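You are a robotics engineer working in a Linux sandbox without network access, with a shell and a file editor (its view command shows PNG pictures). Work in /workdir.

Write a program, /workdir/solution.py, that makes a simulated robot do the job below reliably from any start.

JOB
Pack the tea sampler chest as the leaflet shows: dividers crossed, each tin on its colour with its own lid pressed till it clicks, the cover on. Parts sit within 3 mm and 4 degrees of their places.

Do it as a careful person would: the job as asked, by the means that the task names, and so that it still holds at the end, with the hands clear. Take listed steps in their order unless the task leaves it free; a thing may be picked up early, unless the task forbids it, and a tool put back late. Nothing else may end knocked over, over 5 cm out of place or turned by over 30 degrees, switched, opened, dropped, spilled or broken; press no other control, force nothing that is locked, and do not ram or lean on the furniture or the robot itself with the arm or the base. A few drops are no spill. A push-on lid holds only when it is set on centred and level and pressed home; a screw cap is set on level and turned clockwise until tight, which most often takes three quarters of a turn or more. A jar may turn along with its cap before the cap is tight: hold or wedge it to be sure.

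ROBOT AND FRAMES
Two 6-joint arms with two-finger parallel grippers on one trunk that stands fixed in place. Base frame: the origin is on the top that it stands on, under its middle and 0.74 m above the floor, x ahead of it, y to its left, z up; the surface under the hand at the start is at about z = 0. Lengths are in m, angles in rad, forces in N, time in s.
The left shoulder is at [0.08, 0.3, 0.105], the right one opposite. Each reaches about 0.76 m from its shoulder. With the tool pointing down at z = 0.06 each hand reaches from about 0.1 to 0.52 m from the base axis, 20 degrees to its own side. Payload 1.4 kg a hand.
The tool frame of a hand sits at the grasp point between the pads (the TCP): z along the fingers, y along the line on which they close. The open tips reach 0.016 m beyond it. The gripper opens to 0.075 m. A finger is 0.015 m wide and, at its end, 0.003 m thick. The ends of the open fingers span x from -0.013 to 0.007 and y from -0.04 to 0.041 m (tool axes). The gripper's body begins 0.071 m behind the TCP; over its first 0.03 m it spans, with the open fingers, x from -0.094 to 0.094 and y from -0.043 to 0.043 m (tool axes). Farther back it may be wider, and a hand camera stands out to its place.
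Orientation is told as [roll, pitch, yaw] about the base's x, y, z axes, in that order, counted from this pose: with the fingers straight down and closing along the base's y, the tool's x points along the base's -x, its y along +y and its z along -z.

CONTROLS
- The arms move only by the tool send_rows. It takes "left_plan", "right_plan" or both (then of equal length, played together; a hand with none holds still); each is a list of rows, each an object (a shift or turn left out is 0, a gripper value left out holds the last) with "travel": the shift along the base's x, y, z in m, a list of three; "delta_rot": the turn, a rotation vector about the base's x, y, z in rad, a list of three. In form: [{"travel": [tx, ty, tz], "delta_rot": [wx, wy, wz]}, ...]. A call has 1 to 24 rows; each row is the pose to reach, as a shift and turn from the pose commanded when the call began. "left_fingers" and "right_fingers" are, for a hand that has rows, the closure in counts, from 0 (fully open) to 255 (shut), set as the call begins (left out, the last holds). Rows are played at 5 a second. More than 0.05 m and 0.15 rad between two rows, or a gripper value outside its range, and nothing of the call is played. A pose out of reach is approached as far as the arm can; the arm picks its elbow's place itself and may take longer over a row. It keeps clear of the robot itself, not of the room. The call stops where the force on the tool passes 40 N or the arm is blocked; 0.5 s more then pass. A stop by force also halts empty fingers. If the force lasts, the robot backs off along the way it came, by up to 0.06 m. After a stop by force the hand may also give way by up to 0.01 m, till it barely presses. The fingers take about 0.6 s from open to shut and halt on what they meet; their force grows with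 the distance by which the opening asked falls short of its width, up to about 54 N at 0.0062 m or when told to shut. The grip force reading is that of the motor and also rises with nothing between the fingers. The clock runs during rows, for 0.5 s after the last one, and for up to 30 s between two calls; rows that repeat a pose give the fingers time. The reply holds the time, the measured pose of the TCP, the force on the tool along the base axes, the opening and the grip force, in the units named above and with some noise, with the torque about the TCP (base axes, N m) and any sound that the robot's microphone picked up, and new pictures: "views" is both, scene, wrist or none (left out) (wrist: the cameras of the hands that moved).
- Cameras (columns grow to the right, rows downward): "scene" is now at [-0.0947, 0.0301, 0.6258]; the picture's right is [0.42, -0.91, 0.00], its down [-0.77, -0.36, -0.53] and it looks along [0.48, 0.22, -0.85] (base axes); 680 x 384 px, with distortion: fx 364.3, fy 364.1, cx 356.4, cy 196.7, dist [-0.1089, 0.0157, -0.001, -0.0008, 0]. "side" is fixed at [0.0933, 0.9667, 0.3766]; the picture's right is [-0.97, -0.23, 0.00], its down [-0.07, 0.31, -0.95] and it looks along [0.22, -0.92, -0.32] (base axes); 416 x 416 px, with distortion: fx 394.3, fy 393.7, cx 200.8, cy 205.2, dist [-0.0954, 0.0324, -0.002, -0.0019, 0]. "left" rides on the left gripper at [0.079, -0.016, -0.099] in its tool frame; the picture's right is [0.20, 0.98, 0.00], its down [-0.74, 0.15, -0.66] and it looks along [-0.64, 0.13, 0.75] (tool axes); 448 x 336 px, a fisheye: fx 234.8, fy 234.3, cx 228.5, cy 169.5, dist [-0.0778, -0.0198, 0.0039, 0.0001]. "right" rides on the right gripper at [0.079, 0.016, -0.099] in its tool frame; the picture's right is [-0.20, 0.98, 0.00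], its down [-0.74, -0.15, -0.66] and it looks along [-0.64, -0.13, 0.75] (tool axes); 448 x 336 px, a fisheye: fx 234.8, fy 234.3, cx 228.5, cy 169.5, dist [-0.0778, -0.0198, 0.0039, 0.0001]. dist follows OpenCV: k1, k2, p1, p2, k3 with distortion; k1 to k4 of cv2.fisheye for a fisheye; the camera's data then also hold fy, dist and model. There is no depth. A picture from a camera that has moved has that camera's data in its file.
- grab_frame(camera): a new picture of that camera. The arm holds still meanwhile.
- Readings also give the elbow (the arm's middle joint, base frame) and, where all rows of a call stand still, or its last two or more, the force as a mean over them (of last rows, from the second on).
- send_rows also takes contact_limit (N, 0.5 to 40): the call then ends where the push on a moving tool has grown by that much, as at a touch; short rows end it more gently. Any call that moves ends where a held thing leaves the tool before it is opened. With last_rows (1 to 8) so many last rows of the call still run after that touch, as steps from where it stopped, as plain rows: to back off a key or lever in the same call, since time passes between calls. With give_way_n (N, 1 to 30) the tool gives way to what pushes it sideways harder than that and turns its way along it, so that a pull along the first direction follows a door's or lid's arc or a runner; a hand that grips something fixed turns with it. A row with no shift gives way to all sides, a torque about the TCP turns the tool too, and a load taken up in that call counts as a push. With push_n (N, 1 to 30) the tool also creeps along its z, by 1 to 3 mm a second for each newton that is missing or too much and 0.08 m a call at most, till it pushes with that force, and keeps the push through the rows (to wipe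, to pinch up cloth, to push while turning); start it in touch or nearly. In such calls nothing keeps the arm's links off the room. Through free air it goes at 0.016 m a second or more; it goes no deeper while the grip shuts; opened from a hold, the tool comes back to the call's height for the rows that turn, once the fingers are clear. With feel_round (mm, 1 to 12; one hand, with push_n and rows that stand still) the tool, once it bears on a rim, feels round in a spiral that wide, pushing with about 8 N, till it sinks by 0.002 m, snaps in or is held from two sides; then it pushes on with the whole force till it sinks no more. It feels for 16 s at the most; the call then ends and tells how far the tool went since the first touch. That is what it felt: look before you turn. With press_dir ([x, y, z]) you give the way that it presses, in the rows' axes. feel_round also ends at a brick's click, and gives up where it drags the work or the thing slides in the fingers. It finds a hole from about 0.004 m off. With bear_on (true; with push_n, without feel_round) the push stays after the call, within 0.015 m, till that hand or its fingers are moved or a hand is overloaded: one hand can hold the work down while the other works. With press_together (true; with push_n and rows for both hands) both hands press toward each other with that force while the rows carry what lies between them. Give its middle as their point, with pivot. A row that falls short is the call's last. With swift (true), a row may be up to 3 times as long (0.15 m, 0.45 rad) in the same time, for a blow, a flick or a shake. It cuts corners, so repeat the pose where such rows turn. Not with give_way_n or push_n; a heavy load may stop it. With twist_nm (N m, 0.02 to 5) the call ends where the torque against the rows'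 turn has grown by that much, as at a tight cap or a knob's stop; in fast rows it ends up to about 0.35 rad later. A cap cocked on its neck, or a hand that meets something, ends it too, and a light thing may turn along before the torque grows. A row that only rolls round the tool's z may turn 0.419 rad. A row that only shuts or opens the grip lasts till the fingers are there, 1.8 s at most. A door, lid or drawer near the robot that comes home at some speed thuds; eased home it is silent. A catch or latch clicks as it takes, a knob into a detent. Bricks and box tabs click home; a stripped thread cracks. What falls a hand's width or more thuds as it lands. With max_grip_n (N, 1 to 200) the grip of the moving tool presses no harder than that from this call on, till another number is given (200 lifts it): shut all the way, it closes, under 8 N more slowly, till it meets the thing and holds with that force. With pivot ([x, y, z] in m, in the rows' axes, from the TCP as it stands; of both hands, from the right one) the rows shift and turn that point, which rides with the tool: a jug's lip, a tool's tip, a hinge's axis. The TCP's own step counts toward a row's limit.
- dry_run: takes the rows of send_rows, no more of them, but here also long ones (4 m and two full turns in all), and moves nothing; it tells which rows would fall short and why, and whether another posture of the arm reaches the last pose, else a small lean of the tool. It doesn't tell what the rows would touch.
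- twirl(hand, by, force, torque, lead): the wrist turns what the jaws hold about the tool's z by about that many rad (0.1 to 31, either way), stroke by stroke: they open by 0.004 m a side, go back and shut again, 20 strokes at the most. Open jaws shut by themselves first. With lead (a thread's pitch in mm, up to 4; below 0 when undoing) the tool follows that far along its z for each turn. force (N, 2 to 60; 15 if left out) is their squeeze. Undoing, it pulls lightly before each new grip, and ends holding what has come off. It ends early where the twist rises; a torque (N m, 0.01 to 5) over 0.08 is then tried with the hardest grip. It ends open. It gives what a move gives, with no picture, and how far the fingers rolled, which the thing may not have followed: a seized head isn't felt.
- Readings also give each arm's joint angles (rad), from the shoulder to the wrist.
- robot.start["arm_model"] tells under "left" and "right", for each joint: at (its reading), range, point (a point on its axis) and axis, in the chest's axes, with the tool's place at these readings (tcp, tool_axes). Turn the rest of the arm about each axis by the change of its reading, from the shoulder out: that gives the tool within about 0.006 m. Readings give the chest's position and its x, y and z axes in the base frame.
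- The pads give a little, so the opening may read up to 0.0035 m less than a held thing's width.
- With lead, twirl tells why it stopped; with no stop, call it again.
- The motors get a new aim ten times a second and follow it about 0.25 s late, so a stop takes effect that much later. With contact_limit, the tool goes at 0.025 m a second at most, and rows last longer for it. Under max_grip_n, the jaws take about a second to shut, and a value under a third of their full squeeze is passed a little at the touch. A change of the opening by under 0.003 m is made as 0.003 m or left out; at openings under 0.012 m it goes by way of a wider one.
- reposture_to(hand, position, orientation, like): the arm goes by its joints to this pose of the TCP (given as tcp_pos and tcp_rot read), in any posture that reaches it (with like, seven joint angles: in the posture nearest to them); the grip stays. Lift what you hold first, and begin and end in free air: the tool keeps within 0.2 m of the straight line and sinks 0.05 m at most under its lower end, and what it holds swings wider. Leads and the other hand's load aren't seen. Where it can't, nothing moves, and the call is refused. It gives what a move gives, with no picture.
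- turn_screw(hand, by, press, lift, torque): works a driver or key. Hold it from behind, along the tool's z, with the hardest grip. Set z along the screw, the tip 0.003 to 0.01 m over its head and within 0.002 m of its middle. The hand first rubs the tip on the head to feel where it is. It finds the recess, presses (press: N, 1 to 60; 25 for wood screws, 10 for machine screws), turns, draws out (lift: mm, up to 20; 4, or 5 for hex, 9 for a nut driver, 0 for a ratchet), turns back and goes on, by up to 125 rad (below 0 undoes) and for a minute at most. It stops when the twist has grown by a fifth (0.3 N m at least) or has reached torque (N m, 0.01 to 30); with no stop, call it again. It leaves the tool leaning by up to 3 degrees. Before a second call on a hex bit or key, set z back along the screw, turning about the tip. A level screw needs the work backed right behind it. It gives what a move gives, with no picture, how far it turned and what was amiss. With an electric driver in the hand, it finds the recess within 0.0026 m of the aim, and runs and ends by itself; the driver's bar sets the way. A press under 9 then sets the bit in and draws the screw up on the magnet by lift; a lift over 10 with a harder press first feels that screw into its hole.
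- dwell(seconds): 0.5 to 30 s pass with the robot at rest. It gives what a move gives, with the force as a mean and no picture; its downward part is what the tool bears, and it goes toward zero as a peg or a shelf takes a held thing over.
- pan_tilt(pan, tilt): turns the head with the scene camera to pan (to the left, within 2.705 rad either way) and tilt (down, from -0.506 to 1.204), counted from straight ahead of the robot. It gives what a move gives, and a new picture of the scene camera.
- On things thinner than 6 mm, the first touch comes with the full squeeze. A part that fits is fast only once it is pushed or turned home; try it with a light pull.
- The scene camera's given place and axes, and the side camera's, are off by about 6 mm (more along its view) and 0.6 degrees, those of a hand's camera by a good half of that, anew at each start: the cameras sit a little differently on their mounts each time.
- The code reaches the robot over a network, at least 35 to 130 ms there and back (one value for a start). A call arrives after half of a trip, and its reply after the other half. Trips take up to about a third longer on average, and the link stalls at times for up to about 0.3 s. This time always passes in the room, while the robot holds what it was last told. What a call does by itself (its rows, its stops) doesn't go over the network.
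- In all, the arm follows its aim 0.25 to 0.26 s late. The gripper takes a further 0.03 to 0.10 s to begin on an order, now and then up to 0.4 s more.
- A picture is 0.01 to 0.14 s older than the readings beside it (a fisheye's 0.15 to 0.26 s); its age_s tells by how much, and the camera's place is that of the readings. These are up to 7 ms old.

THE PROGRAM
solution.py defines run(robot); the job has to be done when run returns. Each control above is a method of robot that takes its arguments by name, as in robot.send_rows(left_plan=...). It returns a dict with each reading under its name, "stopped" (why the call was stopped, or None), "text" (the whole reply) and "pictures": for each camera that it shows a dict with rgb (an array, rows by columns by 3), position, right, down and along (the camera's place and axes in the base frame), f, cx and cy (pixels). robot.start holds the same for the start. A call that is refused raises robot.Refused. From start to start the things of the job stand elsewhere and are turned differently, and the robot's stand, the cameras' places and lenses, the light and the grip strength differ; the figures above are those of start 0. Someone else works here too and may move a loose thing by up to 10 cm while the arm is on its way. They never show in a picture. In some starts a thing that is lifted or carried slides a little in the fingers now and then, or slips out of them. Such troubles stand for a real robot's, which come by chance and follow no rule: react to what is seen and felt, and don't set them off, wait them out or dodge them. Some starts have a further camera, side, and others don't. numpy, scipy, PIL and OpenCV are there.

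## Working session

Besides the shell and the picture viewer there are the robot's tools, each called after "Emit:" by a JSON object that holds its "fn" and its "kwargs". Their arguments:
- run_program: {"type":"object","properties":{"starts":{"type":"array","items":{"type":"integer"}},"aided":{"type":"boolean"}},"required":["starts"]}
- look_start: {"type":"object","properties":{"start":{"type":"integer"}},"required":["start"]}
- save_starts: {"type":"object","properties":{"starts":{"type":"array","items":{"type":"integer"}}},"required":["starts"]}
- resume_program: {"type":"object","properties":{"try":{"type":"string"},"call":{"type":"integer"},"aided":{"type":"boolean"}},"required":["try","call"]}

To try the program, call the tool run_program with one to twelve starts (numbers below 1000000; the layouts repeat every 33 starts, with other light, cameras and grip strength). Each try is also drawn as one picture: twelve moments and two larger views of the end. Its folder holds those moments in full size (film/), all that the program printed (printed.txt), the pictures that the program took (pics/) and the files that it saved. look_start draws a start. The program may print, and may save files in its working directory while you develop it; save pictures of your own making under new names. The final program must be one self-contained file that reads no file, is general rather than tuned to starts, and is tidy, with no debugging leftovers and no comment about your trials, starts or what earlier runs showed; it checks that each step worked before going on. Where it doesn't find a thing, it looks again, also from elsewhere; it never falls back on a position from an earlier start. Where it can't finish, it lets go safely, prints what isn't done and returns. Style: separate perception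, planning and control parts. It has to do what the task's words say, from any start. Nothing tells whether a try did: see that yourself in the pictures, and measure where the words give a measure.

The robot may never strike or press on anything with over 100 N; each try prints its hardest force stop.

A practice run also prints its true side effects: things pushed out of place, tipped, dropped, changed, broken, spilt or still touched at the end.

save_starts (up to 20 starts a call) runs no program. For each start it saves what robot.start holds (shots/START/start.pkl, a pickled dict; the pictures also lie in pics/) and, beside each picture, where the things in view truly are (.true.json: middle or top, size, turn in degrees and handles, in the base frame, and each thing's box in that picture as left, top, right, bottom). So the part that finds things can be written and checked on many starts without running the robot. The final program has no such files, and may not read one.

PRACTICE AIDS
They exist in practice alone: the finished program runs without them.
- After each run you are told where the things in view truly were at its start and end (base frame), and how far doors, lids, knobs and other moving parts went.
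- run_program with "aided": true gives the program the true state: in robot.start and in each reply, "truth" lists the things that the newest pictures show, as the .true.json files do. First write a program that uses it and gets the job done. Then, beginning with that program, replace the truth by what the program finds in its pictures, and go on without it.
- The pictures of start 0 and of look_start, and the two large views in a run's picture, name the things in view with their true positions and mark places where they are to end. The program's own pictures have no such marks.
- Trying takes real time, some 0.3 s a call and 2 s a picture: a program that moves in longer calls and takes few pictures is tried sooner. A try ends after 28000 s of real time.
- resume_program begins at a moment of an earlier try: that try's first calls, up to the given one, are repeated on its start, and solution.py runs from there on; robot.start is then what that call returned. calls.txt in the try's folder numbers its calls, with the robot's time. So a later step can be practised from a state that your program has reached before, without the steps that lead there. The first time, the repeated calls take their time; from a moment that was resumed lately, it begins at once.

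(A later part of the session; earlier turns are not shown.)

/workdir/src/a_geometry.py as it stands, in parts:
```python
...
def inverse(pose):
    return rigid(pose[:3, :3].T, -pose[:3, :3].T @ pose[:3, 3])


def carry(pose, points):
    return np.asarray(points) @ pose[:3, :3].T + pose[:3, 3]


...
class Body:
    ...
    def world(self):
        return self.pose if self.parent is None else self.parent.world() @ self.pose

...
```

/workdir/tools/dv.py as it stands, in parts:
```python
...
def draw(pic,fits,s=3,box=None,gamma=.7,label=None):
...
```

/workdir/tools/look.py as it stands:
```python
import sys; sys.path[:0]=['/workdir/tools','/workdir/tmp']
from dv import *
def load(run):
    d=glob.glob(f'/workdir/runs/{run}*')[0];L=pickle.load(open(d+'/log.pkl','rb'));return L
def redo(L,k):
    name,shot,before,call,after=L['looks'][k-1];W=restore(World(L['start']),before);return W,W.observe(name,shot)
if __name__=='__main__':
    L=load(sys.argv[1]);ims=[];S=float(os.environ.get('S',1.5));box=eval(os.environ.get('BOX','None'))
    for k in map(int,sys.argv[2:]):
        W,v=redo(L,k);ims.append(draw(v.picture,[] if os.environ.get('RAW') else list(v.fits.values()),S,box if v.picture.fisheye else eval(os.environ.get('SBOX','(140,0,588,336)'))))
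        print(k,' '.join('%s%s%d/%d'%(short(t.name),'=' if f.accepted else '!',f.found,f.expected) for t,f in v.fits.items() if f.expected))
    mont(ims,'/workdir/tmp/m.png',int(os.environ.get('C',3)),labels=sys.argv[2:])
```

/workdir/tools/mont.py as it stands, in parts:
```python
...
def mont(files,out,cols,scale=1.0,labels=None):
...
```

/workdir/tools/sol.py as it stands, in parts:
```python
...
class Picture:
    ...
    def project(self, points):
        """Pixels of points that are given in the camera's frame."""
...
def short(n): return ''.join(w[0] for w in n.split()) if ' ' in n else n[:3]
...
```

Emit:
{"fn": "run_program", "kwargs": {"starts": [9,10,11,12,13,14,15,18,19,21,23,27], "aided": true}}

```text
start 9: the program ran to its end; ended at 1033 s after 609 calls; force stops 0; side effects: none; picture: runs/020_start9/film.png
truly, at the start (base frame, m): sampler chest middle [0.221, 0.033, 0.021], turned 164.0 degrees; dark divider middle [0.214, 0.253, 0.025], turned -114.0 degrees; pale divider middle [0.262, 0.231, 0.025], turned -114.0 degrees; red tea tin middle [0.197, -0.136, 0.029], turned 55.0 degrees; yellow tea tin middle [0.439, -0.109, 0.029], turned -59.0 degrees; green tea tin middle [0.231, -0.371, 0.029], turned -25.0 degrees; blue tea tin middle [0.399, 0.084, 0.029], turned 133.0 degrees; chest cover middle [0.388, 0.242, 0.035], turned 88.0 degrees; red tin lid middle [0.304, -0.175, 0.008], turned 56.0 degrees; yellow tin lid middle [0.569, -0.169, 0.008], turned -131.0 degrees; green tin lid middle [0.173, -0.274, 0.008], turned -86.0 degrees; blue tin lid middle [0.474, -0.22, 0.008], turned -24.0 degrees; divider block middle [0.238, 0.242, 0.01], turned -114.0 degrees; leaflet middle [0.627, 0.145, 0.133],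 turned -87.0 degrees
truly, at the end (base frame, m): sampler chest middle [0.221, 0.033, 0.021], turned 164.0 degrees; dark divider middle [0.221, 0.033, 0.025], turned 164.0 degrees; pale divider middle [0.221, 0.033, 0.025], turned -106.0 degrees; red tea tin middle [0.243, -0.006, 0.037], turned 69.0 degrees; yellow tea tin middle [0.181, 0.012, 0.037], turned -91.0 degrees; green tea tin middle [0.26, 0.054, 0.037], turned 79.0 degrees; blue tea tin middle [0.197, 0.072, 0.037], turned 103.0 degrees; chest cover middle [0.388, 0.242, 0.035], turned 88.0 degrees; red tin lid middle [0.243, -0.006, 0.063], turned 55.0 degrees; yellow tin lid middle [0.181, 0.012, 0.063], turned -118.0 degrees; green tin lid middle [0.26, 0.054, 0.063], turned -27.0 degrees; blue tin lid middle [0.197, 0.072, 0.064], turned 81.0 degrees; divider block middle [0.239, 0.242, 0.01], turned -115.0 degrees
The blue lid: it is not to be found.
The blue lid: it is not to be found.
The blue lid: it is not to be found.
The blue lid: it is not to be found.
The blue lid: it is not to be found.
The blue lid: it is not to be found.
The blue lid: it is not to be found.
Not done: the blue lid.
Not done: the blue tin.
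Not done: the cover.
calls 609 looks 201 cpu 67 t 1032.9

start 10: the program ran to its end; ended at 192 s after 109 calls; force stops 0; side effects: none; picture: runs/020_start10/film.png
truly, at the start (base frame, m): sampler chest middle [0.292, 0.25, 0.021], turned 130.0 degrees; dark divider middle [0.17, 0.466, 0.025], turned -92.0 degrees; pale divider middle [0.222, 0.464, 0.025], turned -92.0 degrees; red tea tin middle [0.322, 0.009, 0.029], turned -96.0 degrees; yellow tea tin middle [0.274, 0.094, 0.029], turned 64.0 degrees; green tea tin middle [0.361, -0.119, 0.029], turned -64.0 degrees; blue tea tin middle [0.205, -0.09, 0.029], turned 1.0 degrees; chest cover middle [0.386, 0.471, 0.035], turned -95.0 degrees; red tin lid middle [0.452, 0.106, 0.008], turned 5.0 degrees; yellow tin lid middle [0.245, -0.218, 0.008], turned -47.0 degrees; green tin lid middle [0.137, 0.141, 0.008], turned -99.0 degrees; blue tin lid middle [0.437, 0.023, 0.008], turned -100.0 degrees; leaflet middle [0.595, 0.367, 0.133], turned -92.0 degrees; divider block middle [0.196, 0.465, 0.01], turned -92.0 degrees
truly, at the end (base frame, m): sampler chest middle [0.292, 0.25, 0.021], turned 130.0 degrees; dark divider middle [0.17, 0.466, 0.025], turned -92.0 degrees; pale divider middle [0.222, 0.464, 0.025], turned -92.0 degrees; red tea tin middle [0.322, 0.009, 0.029], turned -96.0 degrees; yellow tea tin middle [0.274, 0.094, 0.029], turned 64.0 degrees; green tea tin middle [0.361, -0.119, 0.029], turned -64.0 degrees; blue tea tin middle [0.205, -0.09, 0.029], turned 1.0 degrees; chest cover middle [0.386, 0.471, 0.035], turned -95.0 degrees; red tin lid middle [0.452, 0.106, 0.008], turned 5.0 degrees; yellow tin lid middle [0.245, -0.218, 0.008], turned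 -47.0 degrees; green tin lid middle [0.137, 0.141, 0.008], turned -99.0 degrees; blue tin lid middle [0.437, 0.023, 0.008], turned -100.0 degrees; divider block middle [0.196, 0.465, 0.01], turned -92.0 degrees
The dark divider: the fingers did not get round it.
The dark divider: the fingers did not get round it.
Not done: the dark divider.
Not done: the pale divider.
Not done: the red tin.
Not done: the yellow tin.
Not done: the green tin.
Not done: the blue tin.
Not done: the red lid.
Not done: the yellow lid.
Not done: the green lid.
Not done: the blue lid.
Not done: the cover.
calls 109 looks 34 cpu 17 t 192.4

start 11: the program ran to its end; ended at 1035 s after 587 calls; force stops 0; side effects: none; picture: runs/020_start11/film.png
truly, at the start (base frame, m): sampler chest middle [0.349, 0.141, 0.021], turned -69.0 degrees; dark divider middle [0.23, 0.351, 0.025], turned -98.0 degrees; pale divider middle [0.281, 0.343, 0.025], turned -98.0 degrees; red tea tin middle [0.29, -0.121, 0.029], turned -139.0 degrees; yellow tea tin middle [0.147, 0.19, 0.029], turned -150.0 degrees; green tea tin middle [0.183, -0.258, 0.029], turned -138.0 degrees; blue tea tin middle [0.158, -0.009, 0.029], turned 155.0 degrees; chest cover middle [0.388, 0.392, 0.035], turned -90.0 degrees; red tin lid middle [0.481, -0.154, 0.008], turned -14.0 degrees; yellow tin lid middle [0.348, -0.24, 0.008], turned 75.0 degrees; green tin lid middle [0.371, -0.028, 0.008], turned 50.0 degrees; blue tin lid middle [0.154, 0.083, 0.008], turned -166.0 degrees; divider block middle [0.255, 0.347, 0.01], turned -98.0 degrees; leaflet middle [0.616, 0.157, 0.133], turned -83.0 degrees
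truly, at the end (base frame, m): sampler chest middle [0.349, 0.141, 0.021], turned -69.0 degrees; dark divider middle [0.349, 0.141, 0.025], turned 111.0 degrees; pale divider middle [0.349, 0.141, 0.025], turned -158.0 degrees; red tea tin middle [0.364, 0.183, 0.037], turned -73.0 degrees; yellow tea tin middle [0.389, 0.122, 0.037], turned 171.0 degrees; green tea tin middle [0.308, 0.16, 0.037], turned 18.0 degrees; blue tea tin middle [0.331, 0.1, 0.037], turned -138.0 degrees; chest cover middle [0.388, 0.392, 0.035], turned -90.0 degrees; red tin lid middle [0.364, 0.183, 0.063], turned 38.0 degrees; yellow tin lid middle [0.389, 0.122, 0.063], turned 127.0 degrees; green tin lid middle [0.308, 0.16, 0.063], turned 74.0 degrees; blue tin lid middle [0.331, 0.1, 0.064], turned 141.0 degrees; divider block middle [0.252, 0.347, 0.01], turned -98.0 degrees
The blue lid: it is not to be found.
The blue lid: it is not to be found.
The blue lid: it is not to be found.
The blue lid: it is not to be found.
The blue lid: it is not to be found.
The blue lid: it is not to be found.
The blue lid: it is not to be found.
Not done: the blue lid.
Not done: the blue tin.
Not done: the cover.
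calls 587 looks 200 cpu 66 t 1034.5

start 12: the program ran to its end; ended at 576 s after 385 calls; force stops 0; side effects: none; picture: runs/020_start12/film.png
truly, at the start (base frame, m): sampler chest middle [0.198, 0.055, 0.021], turned 120.0 degrees; dark divider middle [0.218, 0.256, 0.025], turned -107.0 degrees; pale divider middle [0.268, 0.241, 0.025], turned -107.0 degrees; red tea tin middle [0.459, -0.036, 0.029], turned 70.0 degrees; yellow tea tin middle [0.386, 0.137, 0.029], turned -90.0 degrees; green tea tin middle [0.462, -0.158, 0.029], turned -21.0 degrees; blue tea tin middle [0.358, -0.049, 0.029], turned 34.0 degrees; chest cover middle [0.417, 0.279, 0.035], turned -85.0 degrees; red tin lid middle [0.249, -0.339, 0.008], turned 175.0 degrees; yellow tin lid middle [0.442, -0.334, 0.008], turned -68.0 degrees; green tin lid middle [0.238, -0.219, 0.008], turned 39.0 degrees; blue tin lid middle [0.226, -0.106, 0.008], turned 52.0 degrees; divider block middle [0.243, 0.249, 0.01], turned -107.0 degrees; leaflet middle [0.628, 0.154, 0.133], turned -93.0 degrees
truly, at the end (base frame, m): sampler chest middle [0.198, 0.054, 0.021], turned 120.0 degrees; dark divider middle [0.197, 0.055, 0.025], turned 120.0 degrees; pale divider middle [0.198, 0.055, 0.025], turned 29.0 degrees; red tea tin middle [0.187, 0.011, 0.037], turned 84.0 degrees; yellow tea tin middle [0.154, 0.068, 0.037], turned -122.0 degrees; green tea tin middle [0.24, 0.04, 0.037], turned 7.0 degrees; blue tea tin middle [0.208, 0.098, 0.037], turned 63.0 degrees; chest cover middle [0.198, 0.054, 0.065], turned -60.0 degrees; red tin lid middle [0.187, 0.011, 0.063], turned -67.0 degrees; yellow tin lid middle [0.154, 0.068, 0.063], turned 5.0 degrees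; green tin lid middle [0.24, 0.04, 0.063], turned 112.0 degrees; blue tin lid middle [0.208, 0.098, 0.063], turned 81.0 degrees; divider block middle [0.238, 0.25, 0.01], turned -107.0 degrees
The red lid: stopped in row 6 (right hand): the held thing left the tool; the commanded pose is now the measured one.
calls 385 looks 135 cpu 43 t 575.9

start 13: the program ran to its end; ended at 941 s after 662 calls; force stops 0; side effects: none; picture: runs/020_start13/film.png
truly, at the start (base frame, m): sampler chest middle [0.339, 0.162, 0.021], turned -86.0 degrees; dark divider middle [0.22, 0.35, 0.025], turned -96.0 degrees; pale divider middle [0.271, 0.344, 0.025], turned -96.0 degrees; red tea tin middle [0.066, -0.11, 0.029], turned -148.0 degrees; yellow tea tin middle [0.286, -0.033, 0.029], turned -24.0 degrees; green tea tin middle [0.186, 0.172, 0.029], turned -121.0 degrees; blue tea tin middle [0.457, -0.12, 0.029], turned -12.0 degrees; chest cover middle [0.401, 0.362, 0.035], turned -100.0 degrees; red tin lid middle [0.177, 0.075, 0.008], turned 163.0 degrees; yellow tin lid middle [0.275, -0.155, 0.008], turned 170.0 degrees; green tin lid middle [0.259, -0.252, 0.008], turned -65.0 degrees; blue tin lid middle [0.451, -0.012, 0.008], turned -89.0 degrees; divider block middle [0.246, 0.347, 0.01], turned -96.0 degrees; leaflet middle [0.612, 0.227, 0.133], turned -90.0 degrees
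truly, at the end (base frame, m): sampler chest middle [0.334, 0.166, 0.021], turned -85.0 degrees; dark divider middle [0.333, 0.166, 0.025], turned -85.0 degrees; pale divider middle [0.334, 0.166, 0.025], turned -175.0 degrees; red tea tin middle [0.361, 0.201, 0.037], turned -54.0 degrees; yellow tea tin middle [0.369, 0.135, 0.037], turned -20.0 degrees; green tea tin middle [0.299, 0.195, 0.037], turned -116.0 degrees; blue tea tin middle [0.306, 0.13, 0.037], turned 8.0 degrees; chest cover middle [0.334, 0.167, 0.065], turned -85.0 degrees; red tin lid middle [0.361, 0.201, 0.063], turned -176.0 degrees; yellow tin lid middle [0.369, 0.135, 0.063], turned -154.0 degrees; green tin lid middle [0.299, 0.195, 0.063], turned -14.0 degrees; blue tin lid middle [0.306, 0.13, 0.063], turned -99.0 degrees; divider block middle [0.242, 0.348, 0.01], turned -96.0 degrees
The dark divider: the fingers did not get round it.
The dark divider: it does not go in.
Freeing the left hand: it does not go in.
calls 662 looks 203 cpu 63 t 940.5

start 14: the program ran to its end; ended at 76 s after 53 calls; force stops 0; side effects: none; picture: runs/020_start14/film.png
truly, at the start (base frame, m): sampler chest middle [0.38, 0.172, 0.021], turned 85.0 degrees; dark divider middle [0.167, 0.364, 0.025], turned -89.0 degrees; pale divider middle [0.219, 0.365, 0.025], turned -89.0 degrees; red tea tin middle [0.342, -0.081, 0.029], turned -152.0 degrees; yellow tea tin middle [0.254, -0.187, 0.029], turned 131.0 degrees; green tea tin middle [0.144, -0.072, 0.029], turned -87.0 degrees; blue tea tin middle [0.19, 0.034, 0.029], turned 154.0 degrees; chest cover middle [0.406, 0.391, 0.035], turned -100.0 degrees; red tin lid middle [0.159, 0.154, 0.008], turned -107.0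 degrees; yellow tin lid middle [0.136, -0.185, 0.008], turned -140.0 degrees; green tin lid middle [0.502, -0.165, 0.008], turned 118.0 degrees; blue tin lid middle [0.456, -0.053, 0.008], turned 66.0 degrees; divider block middle [0.193, 0.365, 0.01], turned -89.0 degrees; leaflet middle [0.631, 0.109, 0.133], turned -93.0 degrees
truly, at the end (base frame, m): sampler chest middle [0.38, 0.172, 0.021], turned 85.0 degrees; dark divider middle [0.167, 0.364, 0.025], turned -89.0 degrees; pale divider middle [0.219, 0.365, 0.025], turned -89.0 degrees; red tea tin middle [0.342, -0.081, 0.029], turned -152.0 degrees; yellow tea tin middle [0.254, -0.187, 0.029], turned 131.0 degrees; green tea tin middle [0.144, -0.072, 0.029], turned -87.0 degrees; blue tea tin middle [0.19, 0.034, 0.029], turned 154.0 degrees; chest cover middle [0.406, 0.391, 0.035], turned -100.0 degrees; red tin lid middle [0.159, 0.154, 0.008], turned -107.0 degrees; yellow tin lid middle [0.136, -0.185, 0.008], turned -140.0 degrees; green tin lid middle [0.502, -0.165, 0.008], turned 118.0 degrees; blue tin lid middle [0.456, -0.053, 0.008], turned 66.0 degrees; divider block middle [0.193, 0.365, 0.01], turned -89.0 degrees
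Not done: the dark divider.
Not done: the pale divider.
Not done: the red tin.
Not done: the yellow tin.
Not done: the green tin.
Not done: the blue tin.
Not done: the red lid.
Not done: the yellow lid.
Not done: the green lid.
Not done: the blue lid.
Not done: the cover.
calls 53 looks 18 cpu 9 t 76.0

start 15: the program ran to its end; ended at 782 s after 544 calls; force stops 0; side effects: none; picture: runs/020_start15/film.png
truly, at the start (base frame, m): sampler chest middle [0.32, 0.115, 0.021], turned 89.0 degrees; dark divider middle [0.141, 0.236, 0.025], turned -85.0 degrees; pale divider middle [0.193, 0.241, 0.025], turned -85.0 degrees; red tea tin middle [0.326, -0.051, 0.029], turned -166.0 degrees; yellow tea tin middle [0.225, -0.028, 0.029], turned -80.0 degrees; green tea tin middle [0.53, -0.168, 0.029], turned -136.0 degrees; blue tea tin middle [0.15, 0.118, 0.029], turned 170.0 degrees; chest cover middle [0.398, 0.324, 0.035], turned -94.0 degrees; red tin lid middle [0.463, 0.016, 0.008], turned -179.0 degrees; yellow tin lid middle [0.367, -0.27, 0.008], turned 39.0 degrees; green tin lid middle [0.238, -0.183, 0.008], turned 90.0 degrees; blue tin lid middle [0.27, -0.27, 0.008], turned -12.0 degrees; divider block middle [0.167, 0.239, 0.01], turned -85.0 degrees; leaflet middle [0.633, 0.112, 0.133], turned -97.0 degrees
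truly, at the end (base frame, m): sampler chest middle [0.319, 0.115, 0.021], turned 89.0 degrees; dark divider middle [0.319, 0.116, 0.025], turned -91.0 degrees; pale divider middle [0.319, 0.115, 0.025], turned 0.0 degrees; red tea tin middle [0.288, 0.083, 0.037], turned -138.0 degrees; yellow tea tin middle [0.288, 0.149, 0.037], turned -96.0 degrees; green tea tin middle [0.349, 0.081, 0.037], turned -123.0 degrees; blue tea tin middle [0.351, 0.148, 0.037], turned 170.0 degrees; chest cover middle [0.319, 0.115, 0.065], turned -91.0 degrees; red tin lid middle [0.288, 0.083, 0.063], turned 149.0 degrees; yellow tin lid middle [0.288, 0.149, 0.063], turned 83.0 degrees; green tin lid middle [0.349, 0.081, 0.063], turned 120.0 degrees; blue tin lid middle [0.351, 0.148, 0.063], turned 48.0 degrees; divider block middle [0.167, 0.239, 0.01], turned -85.0 degrees
The dark divider: the fingers did not get round it.
The dark divider: the fingers did not get round it.
The dark divider: the fingers did not close on it.
calls 544 looks 175 cpu 55 t 781.6

start 18: the program ran to its end; ended at 82 s after 53 calls; force stops 0; side effects: none; picture: runs/020_start18/film.png
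truly, at the start (base frame, m): sampler chest middle [0.299, 0.112, 0.021], turned -98.0 degrees; dark divider middle [0.167, 0.361, 0.025], turned -79.0 degrees; pale divider middle [0.218, 0.371, 0.025], turned -79.0 degrees; red tea tin middle [0.214, -0.045, 0.029], turned 100.0 degrees; yellow tea tin middle [0.12, 0.19, 0.029], turned 118.0 degrees; green tea tin middle [0.439, 0.134, 0.029], turned 121.0 degrees; blue tea tin middle [0.434, -0.169, 0.029], turned 117.0 degrees; chest cover middle [0.38, 0.357, 0.035], turned -94.0 degrees; red tin lid middle [0.169, -0.27, 0.008], turned 37.0 degrees; yellow tin lid middle [0.448, -0.073, 0.008], turned -126.0 degrees; green tin lid middle [0.287, -0.173, 0.008], turned -54.0 degrees; blue tin lid middle [0.338, -0.043, 0.008], turned 52.0 degrees; divider block middle [0.192, 0.366, 0.01], turned -79.0 degrees; leaflet middle [0.623, 0.052, 0.133], turned -83.0 degrees
truly, at the end (base frame, m): sampler chest middle [0.299, 0.112, 0.021], turned -98.0 degrees; dark divider middle [0.167, 0.361, 0.025], turned -79.0 degrees; pale divider middle [0.218, 0.371, 0.025], turned -79.0 degrees; red tea tin middle [0.214, -0.045, 0.029], turned 100.0 degrees; yellow tea tin middle [0.12, 0.19, 0.029], turned 118.0 degrees; green tea tin middle [0.439, 0.134, 0.029], turned 121.0 degrees; blue tea tin middle [0.434, -0.169, 0.029], turned 117.0 degrees; chest cover middle [0.38, 0.357, 0.035], turned -94.0 degrees; red tin lid middle [0.169, -0.27, 0.008], turned 37.0 degrees; yellow tin lid middle [0.448, -0.073, 0.008], turned -126.0 degrees; green tin lid middle [0.287, -0.173, 0.008], turned -54.0 degrees; blue tin lid middle [0.338, -0.043, 0.008], turned 52.0 degrees; divider block middle [0.192, 0.366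, 0.01], turned -79.0 degrees
Not done: the dark divider.
Not done: the pale divider.
Not done: the red tin.
Not done: the yellow tin.
Not done: the green tin.
Not done: the blue tin.
Not done: the red lid.
Not done: the yellow lid.
Not done: the green lid.
Not done: the blue lid.
Not done: the cover.
calls 53 looks 18 cpu 10 t 82.3

start 19: the program ran to its end; ended at 601 s after 426 calls; force stops 0; side effects: none; picture: runs/020_start19/film.png
truly, at the start (base frame, m): sampler chest middle [0.331, 0.071, 0.021], turned 15.0 degrees; dark divider middle [0.204, 0.236, 0.025], turned -58.0 degrees; pale divider middle [0.249, 0.263, 0.025], turned -58.0 degrees; red tea tin middle [0.097, -0.077, 0.029], turned -125.0 degrees; yellow tea tin middle [0.436, -0.087, 0.029], turned 65.0 degrees; green tea tin middle [0.549, -0.2, 0.029], turned 15.0 degrees; blue tea tin middle [0.148, 0.015, 0.029], turned 139.0 degrees; chest cover middle [0.416, 0.281, 0.035], turned 88.0 degrees; red tin lid middle [0.301, -0.17, 0.008], turned -154.0 degrees; yellow tin lid middle [0.195, -0.088, 0.008], turned -108.0 degrees; green tin lid middle [0.16, -0.184, 0.008], turned -46.0 degrees; blue tin lid middle [0.231, -0.284, 0.008], turned 79.0 degrees; divider block middle [0.227, 0.249, 0.01], turned -58.0 degrees; leaflet middle [0.637, 0.07, 0.133], turned -98.0 degrees
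truly, at the end (base frame, m): sampler chest middle [0.331, 0.071, 0.021], turned 15.0 degrees; dark divider middle [0.332, 0.071, 0.025], turned 15.0 degrees; pale divider middle [0.331, 0.071, 0.025], turned -75.0 degrees; red tea tin middle [0.292, 0.093, 0.037], turned -110.0 degrees; yellow tea tin middle [0.354, 0.11, 0.037], turned 96.0 degrees; green tea tin middle [0.307, 0.033, 0.037], turned 58.0 degrees; blue tea tin middle [0.37, 0.051, 0.037], turned -175.0 degrees; chest cover middle [0.33, 0.072, 0.065], turned 15.0 degrees; red tin lid middle [0.292, 0.093, 0.063], turned -123.0 degrees; yellow tin lid middle [0.354, 0.11, 0.063], turned -107.0 degrees; green tin lid middle [0.307, 0.033, 0.063], turned 0.0 degrees; blue tin lid middle [0.37, 0.051, 0.063], turned -176.0 degrees; divider block middle [0.225, 0.249, 0.01], turned -58.0 degrees
calls 426 looks 148 cpu 49 t 601.4

start 21: the program ran to its end; ended at 608 s after 416 calls; force stops 0; side effects: none; picture: runs/020_start21/film.png
truly, at the start (base frame, m): sampler chest middle [0.31, 0.115, 0.021], turned -81.0 degrees; dark divider middle [0.208, 0.3, 0.025], turned -78.0 degrees; pale divider middle [0.259, 0.311, 0.025], turned -78.0 degrees; red tea tin middle [0.133, 0.183, 0.029], turned 52.0 degrees; yellow tea tin middle [0.277, -0.16, 0.029], turned -151.0 degrees; green tea tin middle [0.41, -0.104, 0.029], turned 154.0 degrees; blue tea tin middle [0.601, -0.146, 0.029], turned -70.0 degrees; chest cover middle [0.406, 0.338, 0.035], turned -74.0 degrees; red tin lid middle [0.442, 0.02, 0.008], turned 169.0 degrees; yellow tin lid middle [0.478, -0.194, 0.008], turned 101.0 degrees; green tin lid middle [0.171, -0.052, 0.008], turned 127.0 degrees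; blue tin lid middle [0.377, -0.31, 0.008], turned 103.0 degrees; divider block middle [0.233, 0.305, 0.01], turned -78.0 degrees; leaflet middle [0.62, 0.133, 0.133], turned -88.0 degrees
truly, at the end (base frame, m): sampler chest middle [0.31, 0.115, 0.021], turned -81.0 degrees; dark divider middle [0.309, 0.115, 0.025], turned -81.0 degrees; pale divider middle [0.309, 0.115, 0.025], turned 9.0 degrees; red tea tin middle [0.335, 0.153, 0.037], turned 87.0 degrees; yellow tea tin middle [0.345, 0.088, 0.037], turned -114.0 degrees; green tea tin middle [0.273, 0.142, 0.037], turned 161.0 degrees; blue tea tin middle [0.285, 0.078, 0.037], turned -48.0 degrees; chest cover middle [0.311, 0.115, 0.065], turned -81.0 degrees; red tin lid middle [0.335, 0.153, 0.063], turned 145.0 degrees; yellow tin lid middle [0.345, 0.088, 0.063], turned 138.0 degrees; green tin lid middle [0.273, 0.142, 0.063], turned 118.0 degrees; blue tin lid middle [0.285, 0.078, 0.063], turned 155.0 degrees; divider block middle [0.23, 0.305, 0.01], turned -78.0 degrees
calls 416 looks 149 cpu 50 t 608.3

start 23: the program ran to its end; ended at 576 s after 404 calls; force stops 0; side effects: none; picture: runs/020_start23/film.png
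truly, at the start (base frame, m): sampler chest middle [0.24, 0.158, 0.021], turned 89.0 degrees; dark divider middle [0.202, 0.357, 0.025], turned -92.0 degrees; pale divider middle [0.254, 0.355, 0.025], turned -92.0 degrees; red tea tin middle [0.411, 0.156, 0.029], turned 109.0 degrees; yellow tea tin middle [0.402, -0.088, 0.029], turned 177.0 degrees; green tea tin middle [0.526, -0.148, 0.029], turned -82.0 degrees; blue tea tin middle [0.214, -0.131, 0.029], turned -148.0 degrees; chest cover middle [0.407, 0.382, 0.035], turned 99.0 degrees; red tin lid middle [0.432, -0.004, 0.008], turned -115.0 degrees; yellow tin lid middle [0.31, -0.013, 0.008], turned -23.0 degrees; green tin lid middle [0.21, -0.261, 0.008], turned 64.0 degrees; blue tin lid middle [0.426, -0.175, 0.008], turned -145.0 degrees; divider block middle [0.228, 0.356, 0.01], turned -92.0 degrees; leaflet middle [0.64, 0.166, 0.133], turned -99.0 degrees
truly, at the end (base frame, m): sampler chest middle [0.24, 0.158, 0.021], turned 89.0 degrees; dark divider middle [0.24, 0.158, 0.025], turned 89.0 degrees; pale divider middle [0.24, 0.158, 0.025], turned 179.0 degrees; red tea tin middle [0.208, 0.126, 0.037], turned 49.0 degrees; yellow tea tin middle [0.209, 0.191, 0.037], turned -138.0 degrees; green tea tin middle [0.269, 0.124, 0.037], turned -80.0 degrees; blue tea tin middle [0.27, 0.191, 0.037], turned -116.0 degrees; chest cover middle [0.24, 0.158, 0.065], turned 89.0 degrees; red tin lid middle [0.208, 0.126, 0.063], turned -113.0 degrees; yellow tin lid middle [0.209, 0.191, 0.063], turned 67.0 degrees; green tin lid middle [0.269, 0.124, 0.063], turned 125.0 degrees; blue tin lid middle [0.27, 0.191, 0.063], turned -114.0 degrees; divider block middle [0.226, 0.356, 0.01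], turned -92.0 degrees
The dark divider: the fingers did not get round it.
calls 404 looks 137 cpu 41 t 576.4

start 27: the program ran to its end; ended at 1000 s after 597 calls; force stops 0; side effects: none; picture: runs/020_start27/film.png
truly, at the start (base frame, m): sampler chest middle [0.226, 0.155, 0.021], turned -179.0 degrees; dark divider middle [0.181, 0.319, 0.025], turned -62.0 degrees; pale divider middle [0.227, 0.344, 0.025], turned -62.0 degrees; red tea tin middle [0.269, -0.068, 0.029], turned 71.0 degrees; yellow tea tin middle [0.155, -0.038, 0.029], turned 59.0 degrees; green tea tin middle [0.411, 0.097, 0.029], turned 179.0 degrees; blue tea tin middle [0.225, -0.15, 0.029], turned 179.0 degrees; chest cover middle [0.388, 0.333, 0.035], turned -98.0 degrees; red tin lid middle [0.361, -0.104, 0.008], turned -99.0 degrees; yellow tin lid middle [0.329, -0.186, 0.008], turned 95.0 degrees; green tin lid middle [0.47, -0.22, 0.008], turned -178.0 degrees; blue tin lid middle [0.264, -0.273, 0.008], turned -89.0 degrees; divider block middle [0.204, 0.332, 0.01], turned -62.0 degrees; leaflet middle [0.612, 0.049, 0.133], turned -82.0 degrees
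truly, at the end (base frame, m): sampler chest middle [0.227, 0.155, 0.021], turned -179.0 degrees; dark divider middle [0.227, 0.154, 0.025], turned 1.0 degrees; pale divider middle [0.227, 0.155, 0.025], turned -88.0 degrees; red tea tin middle [0.259, 0.125, 0.037], turned 59.0 degrees; yellow tea tin middle [0.194, 0.123, 0.037], turned 122.0 degrees; green tea tin middle [0.259, 0.187, 0.037], turned 136.0 degrees; blue tea tin middle [0.193, 0.183, 0.037], turned -131.0 degrees; chest cover middle [0.226, 0.155, 0.065], turned -179.0 degrees; red tin lid middle [0.259, 0.125, 0.063], turned -79.0 degrees; yellow tin lid middle [0.194, 0.123, 0.063], turned 115.0 degrees; green tin lid middle [0.259, 0.187, 0.063], turned -128.0 degrees; blue tin lid middle [0.193, 0.183, 0.063], turned -39.0 degrees; divider block middle [0.204, 0.332, 0.01], turned -62.0 degrees
The blue tin: the left arm cannot get down to it.
The yellow lid: it is not to be found.
The yellow lid: it is not to be found.
The yellow lid: it is not to be found.
The yellow lid: it is not to be found.
The yellow lid: it is not to be found.
The yellow lid: it is not to be found.
Not done: the yellow lid.
calls 597 looks 202 cpu 66 t 1000.2
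```

```bash
cd /workdir; ls runs/020_start9 | head -20; cat runs/020_start9/printed.txt | head -3;  for s in 9 11 27; do echo "== $s"; grep -v ' home \|lower\|truth\|push' runs/020_start$s/notes.txt | grep -m1 -B16 'not to be found' | cut -c1-150; done
```

```text
calls.txt
film
film.png
log.pkl
notes.txt
pics
printed.txt
solution.py
The blue lid: it is not to be found.
The blue lid: it is not to be found.
The blue lid: it is not to be found.
== 9
[381/125]   survey []
[384/126]       look scene lea=60/80 che=205/324 cov=622/723 blo=150/175 yl!37/68 bl=47/71 rl=49/71 gl=49/71
[384/126]   survey []
[390/127]       look scene lea=52/52 che=322/380 cov=281/303 blo=155/176 yl!32/68 bl=57/69 rl=53/70 gl=47/69
[391/128]       look left che=110/136 cov=583/747 blo=133/167 bl!4/19
[391/128]   survey []
[397/129]       look scene lea=63/67 che=271/319 cov=552/592 blo=156/177 yl!30/69 bl=49/69 rl=51/70 gl=45/72
[398/130]       look right 
[398/130]   survey []
[399/131]       look scene lea=47/53 che=284/369 cov=666/726 blo=143/176 yl!37/69 bl=54/70 rl=50/71 gl=50/71
[400/132]       look right 
[400/132]   survey []
[406/133]       look scene lea!58/99 che=291/337 cov!0/38 blo=124/162 yl!23/69 bl=54/69 rl=51/69 gl=45/70
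[407/134]       look left cov=191/216 che=213/254 blo=49/59 bl!40/69 gl!38/70 yl=53/68 rl=41/68
[407/134]   survey []
[408/135]       look scene lea=50/50 che=303/371 cov!0/39 blo=108/143 yl!38/69 bl=47/70 rl=54/70 gl=48/70
[408/135] SETBACK blue lid it is not to be found
== 11
[359/124]   survey []
[362/125]       look scene lea=98/123 che=270/300 cov=604/698 blo=156/172 gl=64/74 bl=62/74 rl=64/71 yl=64/73
[362/125]   survey []
[368/126]       look scene lea=57/57 che=256/298 cov=108/124 blo=176/193 gl=66/73 bl=61/72 rl=43/50 yl=43/49
[369/127]       look left che=189/214 cov=419/483 blo=100/137 gl=54/69 bl=37/43 rl=53/66 yl=55/68
[369/127]   survey []
[375/128]       look scene lea=70/94 che=251/298 cov=500/632 blo=143/160 bl=62/74 gl=60/75 rl=62/72 yl=58/71
[376/129]       look right 
[376/129]   survey []
[377/130]       look scene lea=66/66 che=249/300 cov=594/699 blo=172/185 gl=65/73 bl=71/74 rl=65/71 yl=60/71
[378/131]       look right 
[378/131]   survey []
[384/132]       look scene lea=90/98 che=146/231 cov=214/239 blo=169/192 gl!4/29 bl!38/74 yl!13/31
[385/133]       look left che=148/172 gl=47/68 rl=41/57 bl=48/69 yl=57/67
[385/133]   survey []
[386/134]       look scene lea=90/96 che=150/237 cov=277/317 blo=169/187 gl!16/33 bl=61/72 yl=33/38
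[386/134] SETBACK blue lid it is not to be found
== 27
[402/137]   survey []
[405/138]       look scene lea=71/89 cov=637/709 che=143/168 blo=94/108
[405/138]   survey []
[411/139]       look scene lea=50/58 cov=615/757 che=129/219 blo=91/124
[412/140]       look left cov=592/724 blo=82/97
[412/140]   survey []
[418/141]       look scene lea=67/82 cov=611/688 che=124/135 blo=59/74
[419/142]       look right 
[419/142]   survey []
[420/143]       look scene lea=57/57 cov=606/717 che=136/140 blo=109/121
[421/144]       look right 
[421/144]   survey []
[427/145]       look scene lea=96/105 cov=412/675 che=92/107 blo=108/134
[428/146]       look left cov=562/677 che=57/78
[428/146]   survey []
[429/147]       look scene lea=57/57 cov=460/598 che=53/91 blo=114/135
[429/147] SETBACK yellow lid it is not to be found
```

```bash
cd /workdir; for s in 9 11; do echo "== $s"; grep -v ' home \|lower\|truth\|push' runs/020_start$s/notes.txt | awk '/blue lid (left|right)/{f=1} f' | head -24| cut -c1-150; done;  echo; grep -v ' home \|lower\|truth\|push' runs/020_start27/notes.txt | awk '/cover (left|right)/{f=1} f' | head -24| cut -c1-150
```

```text
== 9
[352/114] blue lid right 20 0.9 seat
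[355/115]       look scene lea=92/94 che=308/390 cov=669/726 blo=157/175 bt=61/82 yl!29/70 rl=48/69 gl=41/70 bl=86/94
[355/116]       look right bl=82/92
[358/117]       look right bl=85/91
[360/118]       look right bl=80/93
[361/118]   grip miss [ 0.  -0.7 -0.9  0.   0.1 -0.1]
[364/119]       look right bl=73/85
[367/120]       look scene lea=49/51 che=291/323 cov=400/478 blo=157/175 bt!26/48 yl=35/57 rl=28/39
[367/121]       look right che=81/84 cov=451/539 rl!18/40 yl=47/74 bl=66/85 blo=76/89 bt!26/61 gl=54/71
[369/122]       look right che=78/83 cov=434/528 rl!18/36 yl=52/73 bt!19/58 gl=56/71 blo=81/90 bl=64/86
[372/123]       look right che=77/78 cov=438/523 rl!22/38 yl=53/74 bt!18/48 gl=56/70 blo=83/92 bl=71/85
[372/123]   aim [-0.   0.2 13.5] [ 0.3  0.4 13.2 -0.1 -0.1  0.1]
[374/123]   down [ 0.  -0.2 -0.4  0.1 -0.1  0.1]
[378/124]       look right che=74/79 cov=457/544 rl!13/34 yl=50/72 blo=101/117 gl=53/72 bl=52/84
[378/124]   left [ 0.   0.   0.2 -0.1 -0.   0. ] False
[381/125]       look scene lea=93/94 che=313/381 cov=679/727 blo=161/175 yl!33/68 bl=42/70 rl=48/69 gl=44/70
[381/125]   survey []
[384/126]       look scene lea=60/80 che=205/324 cov=622/723 blo=150/175 yl!37/68 bl=47/71 rl=49/71 gl=49/71
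[384/126]   survey []
[390/127]       look scene lea=52/52 che=322/380 cov=281/303 blo=155/176 yl!32/68 bl=57/69 rl=53/70 gl=47/69
[391/128]       look left che=110/136 cov=583/747 blo=133/167 bl!4/19
[391/128]   survey []
[397/129]       look scene lea=63/67 che=271/319 cov=552/592 blo=156/177 yl!30/69 bl=49/69 rl=51/70 gl=45/72
[398/130]       look right 
== 11
[325/113] blue lid left 10 1.0 seat
[328/114]       look scene lea=97/103 che=23/23 blo=157/170 bl=46/53
[328/115]       look left che=222/265 bl=82/92 bt=72/76 gl=53/65 rl=56/62 yl=58/66
[331/116]       look left che=178/205 bl=85/91 bt=41/52 gl=51/60 rl=40/48 yl=37/41
[333/117]       look left che=161/176 bl=85/91 bt=33/44 gl=45/51 rl=19/23 yl=34/42
[334/117]   grip miss [ 0.   0.4 -0.1 -0.4  0.   0.5]
[337/118]       look left che=257/298 bl=75/85 bt=72/84 gl=53/67 rl=55/62 yl=55/66
[340/119]       look scene lea=97/103 che=221/258 cov=253/324 blo=114/121 bt=33/49 gl=62/72 rl=33/37
[340/120]       look left che=89/97 rl!15/34 bl=77/86 gl!45/76 bt!28/78 yl=46/73
[342/121]       look left che=88/94 rl!16/37 gl!43/75 bl=66/85 yl=49/72 bt!16/62
[347/122]       look left che=82/90 rl!14/39 gl=47/75 yl=50/73 bt!14/55 bl=62/85
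[347/122]   aim [ 0.   0.1 10.4] [ 0.1  0.4 10.1  0.3 -0.2 -0.2]
[349/122]   down [-0.2  0.6  0.3  0.3 -0.1 -0.2]
[353/123]       look left che=89/97 rl!11/35 gl=45/75 yl=46/74 bl=43/73
[353/123]   left [ 0.   0.   0.2  0.  -0.  -0. ] False
[359/124]       look scene lea=135/141 che=250/300 cov=598/699 blo=175/187 gl=62/72 bl=63/72 rl=62/71 yl=63/71
[359/124]   survey []
[362/125]       look scene lea=98/123 che=270/300 cov=604/698 blo=156/172 gl=64/74 bl=62/74 rl=64/71 yl=64/73
[362/125]   survey []
[368/126]       look scene lea=57/57 che=256/298 cov=108/124 blo=176/193 gl=66/73 bl=61/72 rl=43/50 yl=43/49
[369/127]       look left che=189/214 cov=419/483 blo=100/137 gl=54/69 bl=37/43 rl=53/66 yl=55/68
[369/127]   survey []
[375/128]       look scene lea=70/94 che=251/298 cov=500/632 blo=143/160 bl=62/74 gl=60/75 rl=62/72 yl=58/71
[376/129]       look right 

[365/120] cover left 10 0.1 seat
[368/121]       look scene lea=98/98 che=308/368 cov=570/631 blo=89/99 yl!18/69 bl=53/66 rl=54/69 gl=45/70
[368/122]       look left cov=665/714
[371/123]       look left cov=595/665
[373/124]       look left cov=533/604
[373/124]   grip miss [ 0.6  1.   1.2  0.2 -0.2 -0. ]
[376/125]       look scene lea=98/98 che=312/369 cov=507/561 blo=86/99 yl!12/69 bl=53/66 rl=54/69 gl=45/70
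[376/126]       look left cov=503/581
[379/127]       look scene lea=60/61 cov=414/452 che=188/253 blo=67/79
[379/128]       look left cov=500/594 blo=24/36
[381/129]       look scene lea=61/61 cov=408/446 che=172/229 blo=92/103
[381/130]       look left cov=496/594 blo=37/41
[388/131]       look scene lea=62/62 cov=407/442 che=151/168 blo=88/103
[388/132]       look left cov=489/594 blo=30/39
[388/132]   aim [ 0.5  0.2 14.8] [ 0.8  0.3 14.9 -0.   0.3 -0.1]
[390/133]       look scene lea=61/61 cov=417/446 che=145/164 blo=86/102
[390/134]       look left cov=471/555 che=65/67 blo=32/38
[390/134]   aim [-0.5 -0.2 14.6] [-0.8 -0.2 14.9 -0.2 -0.  -0.7]
[392/134]   down [-0.3 -0.7 -1.1 -0.4 -0.2 -0.7]
[396/135]       look scene lea=62/62 cov=464/542 che=107/111 blo=100/120
[396/136]       look left cov=498/636 che=37/37 blo=31/34
[396/136]   left [-0.2 -0.5  0.   0.   0.  -0.5] False
[402/137]       look scene lea=98/98 cov=596/753 che=104/108 blo=111/122
[402/137]   survey []
```

```bash
cd /workdir; cat > tools/pair.py <<'EOF'
# overlay + raw crops for given RUN:look:x0,y0,x1,y1
from look import *
ims=[];labs=[];S=float(os.environ.get('S',3))
for a in sys.argv[1:]:
    run,k,*b=a.split(':');L=load(run);W,v=redo(L,int(k))
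    if b and b[0] in W.things:
        t=W.things[b[0]];c=v.picture.project(carry(inverse(v.camera.world()),carry(t.world(),t.middle)));h=int(b[1]) if len(b)>1 else 70
        H,Wd=v.picture.rgb.shape[:2];x=int(np.clip(c[0]-h,0,Wd-2*h));y=int(np.clip(c[1]-h,0,H-2*h));box=(x,y,x+2*h,y+2*h);s=S*70/h
    else: box=eval(b[0]) if b else None;s=S
    ims+=[draw(v.picture,list(v.fits.values()),s,box),draw(v.picture,[],s,box)];labs+=[a,'']
    print(a,' '.join('%s%s%d/%d'%(short(t.name),'=' if f.accepted else '!',f.found,f.expected) for t,f in v.fits.items() if f.expected))
mont(ims,'/workdir/tmp/m.png',int(os.environ.get('C',4)),labels=labs)
EOF
cd tools; python3 pair.py "020_start9:122:blue tin:80" "020_start11:121:blue tin:80" "020_start27:125:yellow lid:30" "020_start9:115:yellow lid:30"
```

```text
020_start9:122:blue tin:80 che=78/83 cov=434/528 rl!18/36 yl=52/73 bt!19/58 gl=56/71 blo=81/90 bl=64/86
020_start11:121:blue tin:80 che=88/94 rl!16/37 gl!43/75 bl=66/85 yl=49/72 bt!16/62
020_start27:125:yellow lid:30 lea=98/98 che=312/369 cov=507/561 blo=86/99 yl!16/69 bl=50/66 rl=54/69 gl=45/70
020_start9:115:yellow lid:30 lea=92/94 che=308/390 cov=669/726 blo=157/175 bt=61/82 yl!28/70 rl=48/69 gl=41/70 bl=86/94
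```

View /workdir/tmp/m.png

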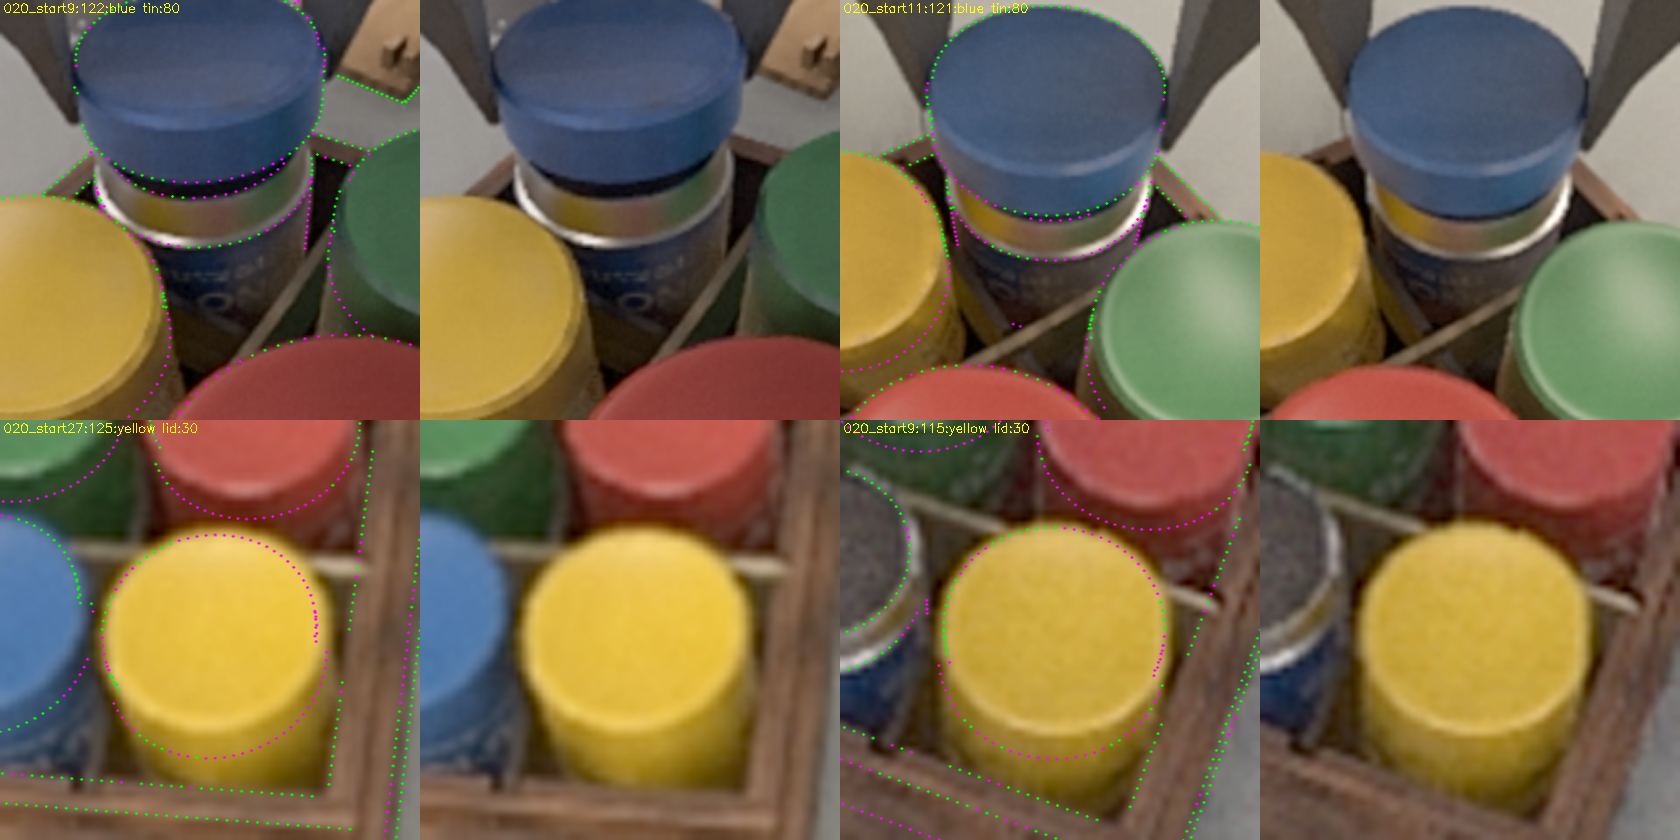

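```bash
cd /workdir; for s in 10 13 15 23; do echo "== $s"; grep -v ' home \|lower\|push' runs/020_start$s/notes.txt | awk '/dark divider (left|right)/{f=1} f' | grep -v truth | head -14| cut -c1-150; done; grep SETB runs/020_start1[04]/notes.txt
```

```text
== 10
[9/4] dark divider left 10 1.5 seat
[14/5]       look scene lea=84/104 che=514/535 cov=458/543 pd=33/42 bt=107/115 yt=113/121 rt=115/121 gt=109/123 gl=76/87 yl=83/91 bl=85/94 rl=87/92
[14/6]       look left cov=483/575 dd=45/87 pd=54/58 blo=70/89
[17/7]       look left cov=284/324 dd!31/85 pd=47/50 blo=59/89
[19/8]       look left dd!24/94 cov=210/257 blo=38/52 pd=36/41
[19/8] SETBACK dark divider the fingers did not get round it
[25/9]       look scene lea=83/104 che=514/535 cov=527/624 pd=33/38 bt=104/115 yt=114/121 rt=109/121 gt=111/123 gl=76/87 yl=80/91 bl=87/94 rl=89/92
[25/9]   survey []
[28/10]       look scene lea=62/82 che=511/531 cov=439/537 blo=14/15 pd=41/47 bt=110/115 yt=116/121 rt=121/123 gt=104/116 gl=81/88 yl=85/91 bl=90/92 r
[28/10]   survey []
[34/11]       look scene lea=17/27 che=487/518 cov=252/296 dd=67/106 blo=58/78 pd=89/93 bt=107/118 yt=112/121 rt=119/123 gt=112/125 gl=73/89 yl=79/91 
[34/11]   survey []
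[35/12]       look scene lea=36/44 che=438/454 cov=219/241 dd=64/100 blo=73/98 pd=85/91 bt=103/115 yt=114/121 rt=115/121 gt=110/123 gl=68/87 yl=83/91 
[35/12] dark divider left 10 1.3 seat
== 13
[5/2] dark divider left 10 2.4 seat
[9/3]       look scene lea=119/120 che=581/611 cov=306/340 dd=64/96 blo=79/103 pd=42/59 rt=88/101 gt=103/115 yt=110/120 bt=124/125 rl=78/89 yl=90/91 g
[9/4]       look left che=51/51 cov=595/725 dd=58/99 pd=50/57 blo=71/93
[12/5]       look left che=30/31 cov=433/477 dd!39/94 pd=50/57 blo=50/77
[14/6]       look left che=32/32 cov=384/436 dd!32/99 pd=45/53 blo=41/49
[14/6] SETBACK dark divider the fingers did not get round it
[21/7]       look scene lea=117/120 che=584/611 cov=557/640 dd=72/112 blo=92/113 pd=84/94 rt=89/101 gt=103/115 yt=114/120 bt=125/125 rl=79/89 yl=89/91
[21/7]   survey []
[21/7] dark divider left 10 2.4 seat
[25/8]       look scene lea=118/120 che=586/611 cov=305/337 dd=65/96 blo=84/105 pd=47/59 rt=88/101 gt=101/115 yt=111/120 bt=124/125 rl=77/89 yl=89/91 
[25/9]       look left che=24/28 cov=567/711 dd=40/71 pd=54/59 blo=74/87
[28/10]       look left che=37/37 cov=439/493 dd=49/99 pd=53/57 blo=44/56
[30/11]       look left che=30/30 cov=384/438 dd!25/71 pd=45/51 blo=38/53
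[30/11]   grip miss [-0.1  0.5  1.5  0.1 -0.4 -0.2]
== 15
[5/2] dark divider right 30 4.1 seat
[9/3]       look scene lea=50/52 che=88/94 dd=78/88 blo=83/113 pd=20/22 bt=103/113 yt=95/99 gt=76/83
[9/4]       look right che=106/118 dd=49/94 blo=80/105 pd=49/55 cov=373/552
[12/5]       look right che=67/72 dd=34/70 blo=69/93 bt=20/23 pd=33/38 cov=394/537
[14/6]       look right che=61/64 bt=26/32 dd!19/60 blo=20/32 pd=20/27 cov=341/513
[14/6] SETBACK dark divider the fingers did not get round it
[19/7]       look scene lea=95/97 che=574/616 cov=565/631 dd=96/121 blo=86/128 pd=94/96 bt=98/112 yt=106/117 rt=120/123 gt=117/127 gl=72/90 bl=86/92 y
[19/7]   survey []
[19/7] dark divider right 30 4.2 seat
[23/8]       look scene lea=49/50 che=101/112 dd=85/97 blo=86/114 pd=21/22 bt=101/112 yt=96/101 gt=76/82
[23/9]       look right che=134/149 dd=58/82 blo=121/145 cov=375/570 pd=52/56
[26/10]       look right che=72/79 dd=34/69 bt=23/25 blo=59/78 pd=29/35 cov=394/540
[28/11]       look right che=60/66 bt=21/30 dd!19/65 blo=29/36 pd=21/27 cov=349/523
[28/11] SETBACK dark divider the fingers did not get round it
== 23
[5/2] dark divider left 10 2.5 seat
[9/3]       look scene lea=124/124 che=539/580 cov=352/390 dd=64/104 blo=77/99 pd=37/57 bt=103/118 yt=122/125 rt=117/126 gt=118/128 yl=86/91 gl=78/90 
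[9/4]       look left cov=545/609 dd=39/66 pd=48/58 blo=74/87
[12/5]       look left cov=423/485 dd!32/86 pd=52/56 blo=51/86
[14/6]       look left cov=316/351 dd!33/99 pd=37/44 blo=39/51
[14/6] SETBACK dark divider the fingers did not get round it
[21/7]       look scene lea=123/124 che=533/580 cov=608/694 dd=58/99 blo=81/104 pd=83/94 bt=103/118 yt=122/125 rt=114/126 gt=119/127 yl=86/91 gl=76/90
[21/7]   survey []
[21/7] dark divider left 0 3.0 seat
[25/8]       look scene lea=123/124 che=539/580 cov=400/453 dd=70/111 blo=74/98 pd=45/58 bt=105/118 yt=121/125 rt=116/126 gt=118/127 yl=86/91 gl=75/90
[25/9]       look left cov=569/683 dd!37/77 pd=55/60 blo=63/80
[28/10]       look left che=22/27 cov=438/511 dd!30/85 pd=46/52 blo=58/87
[30/11]       look left che=23/28 cov=301/361 dd!40/102 pd=33/41 blo=26/39
[31/11]   grip miss [-0.5 -1.3  1.5 -0.  -0.   0.1]
runs/020_start10/notes.txt:[19/8] SETBACK dark divider the fingers did not get round it
runs/020_start10/notes.txt:[44/16] SETBACK dark divider the fingers did not get round it
```

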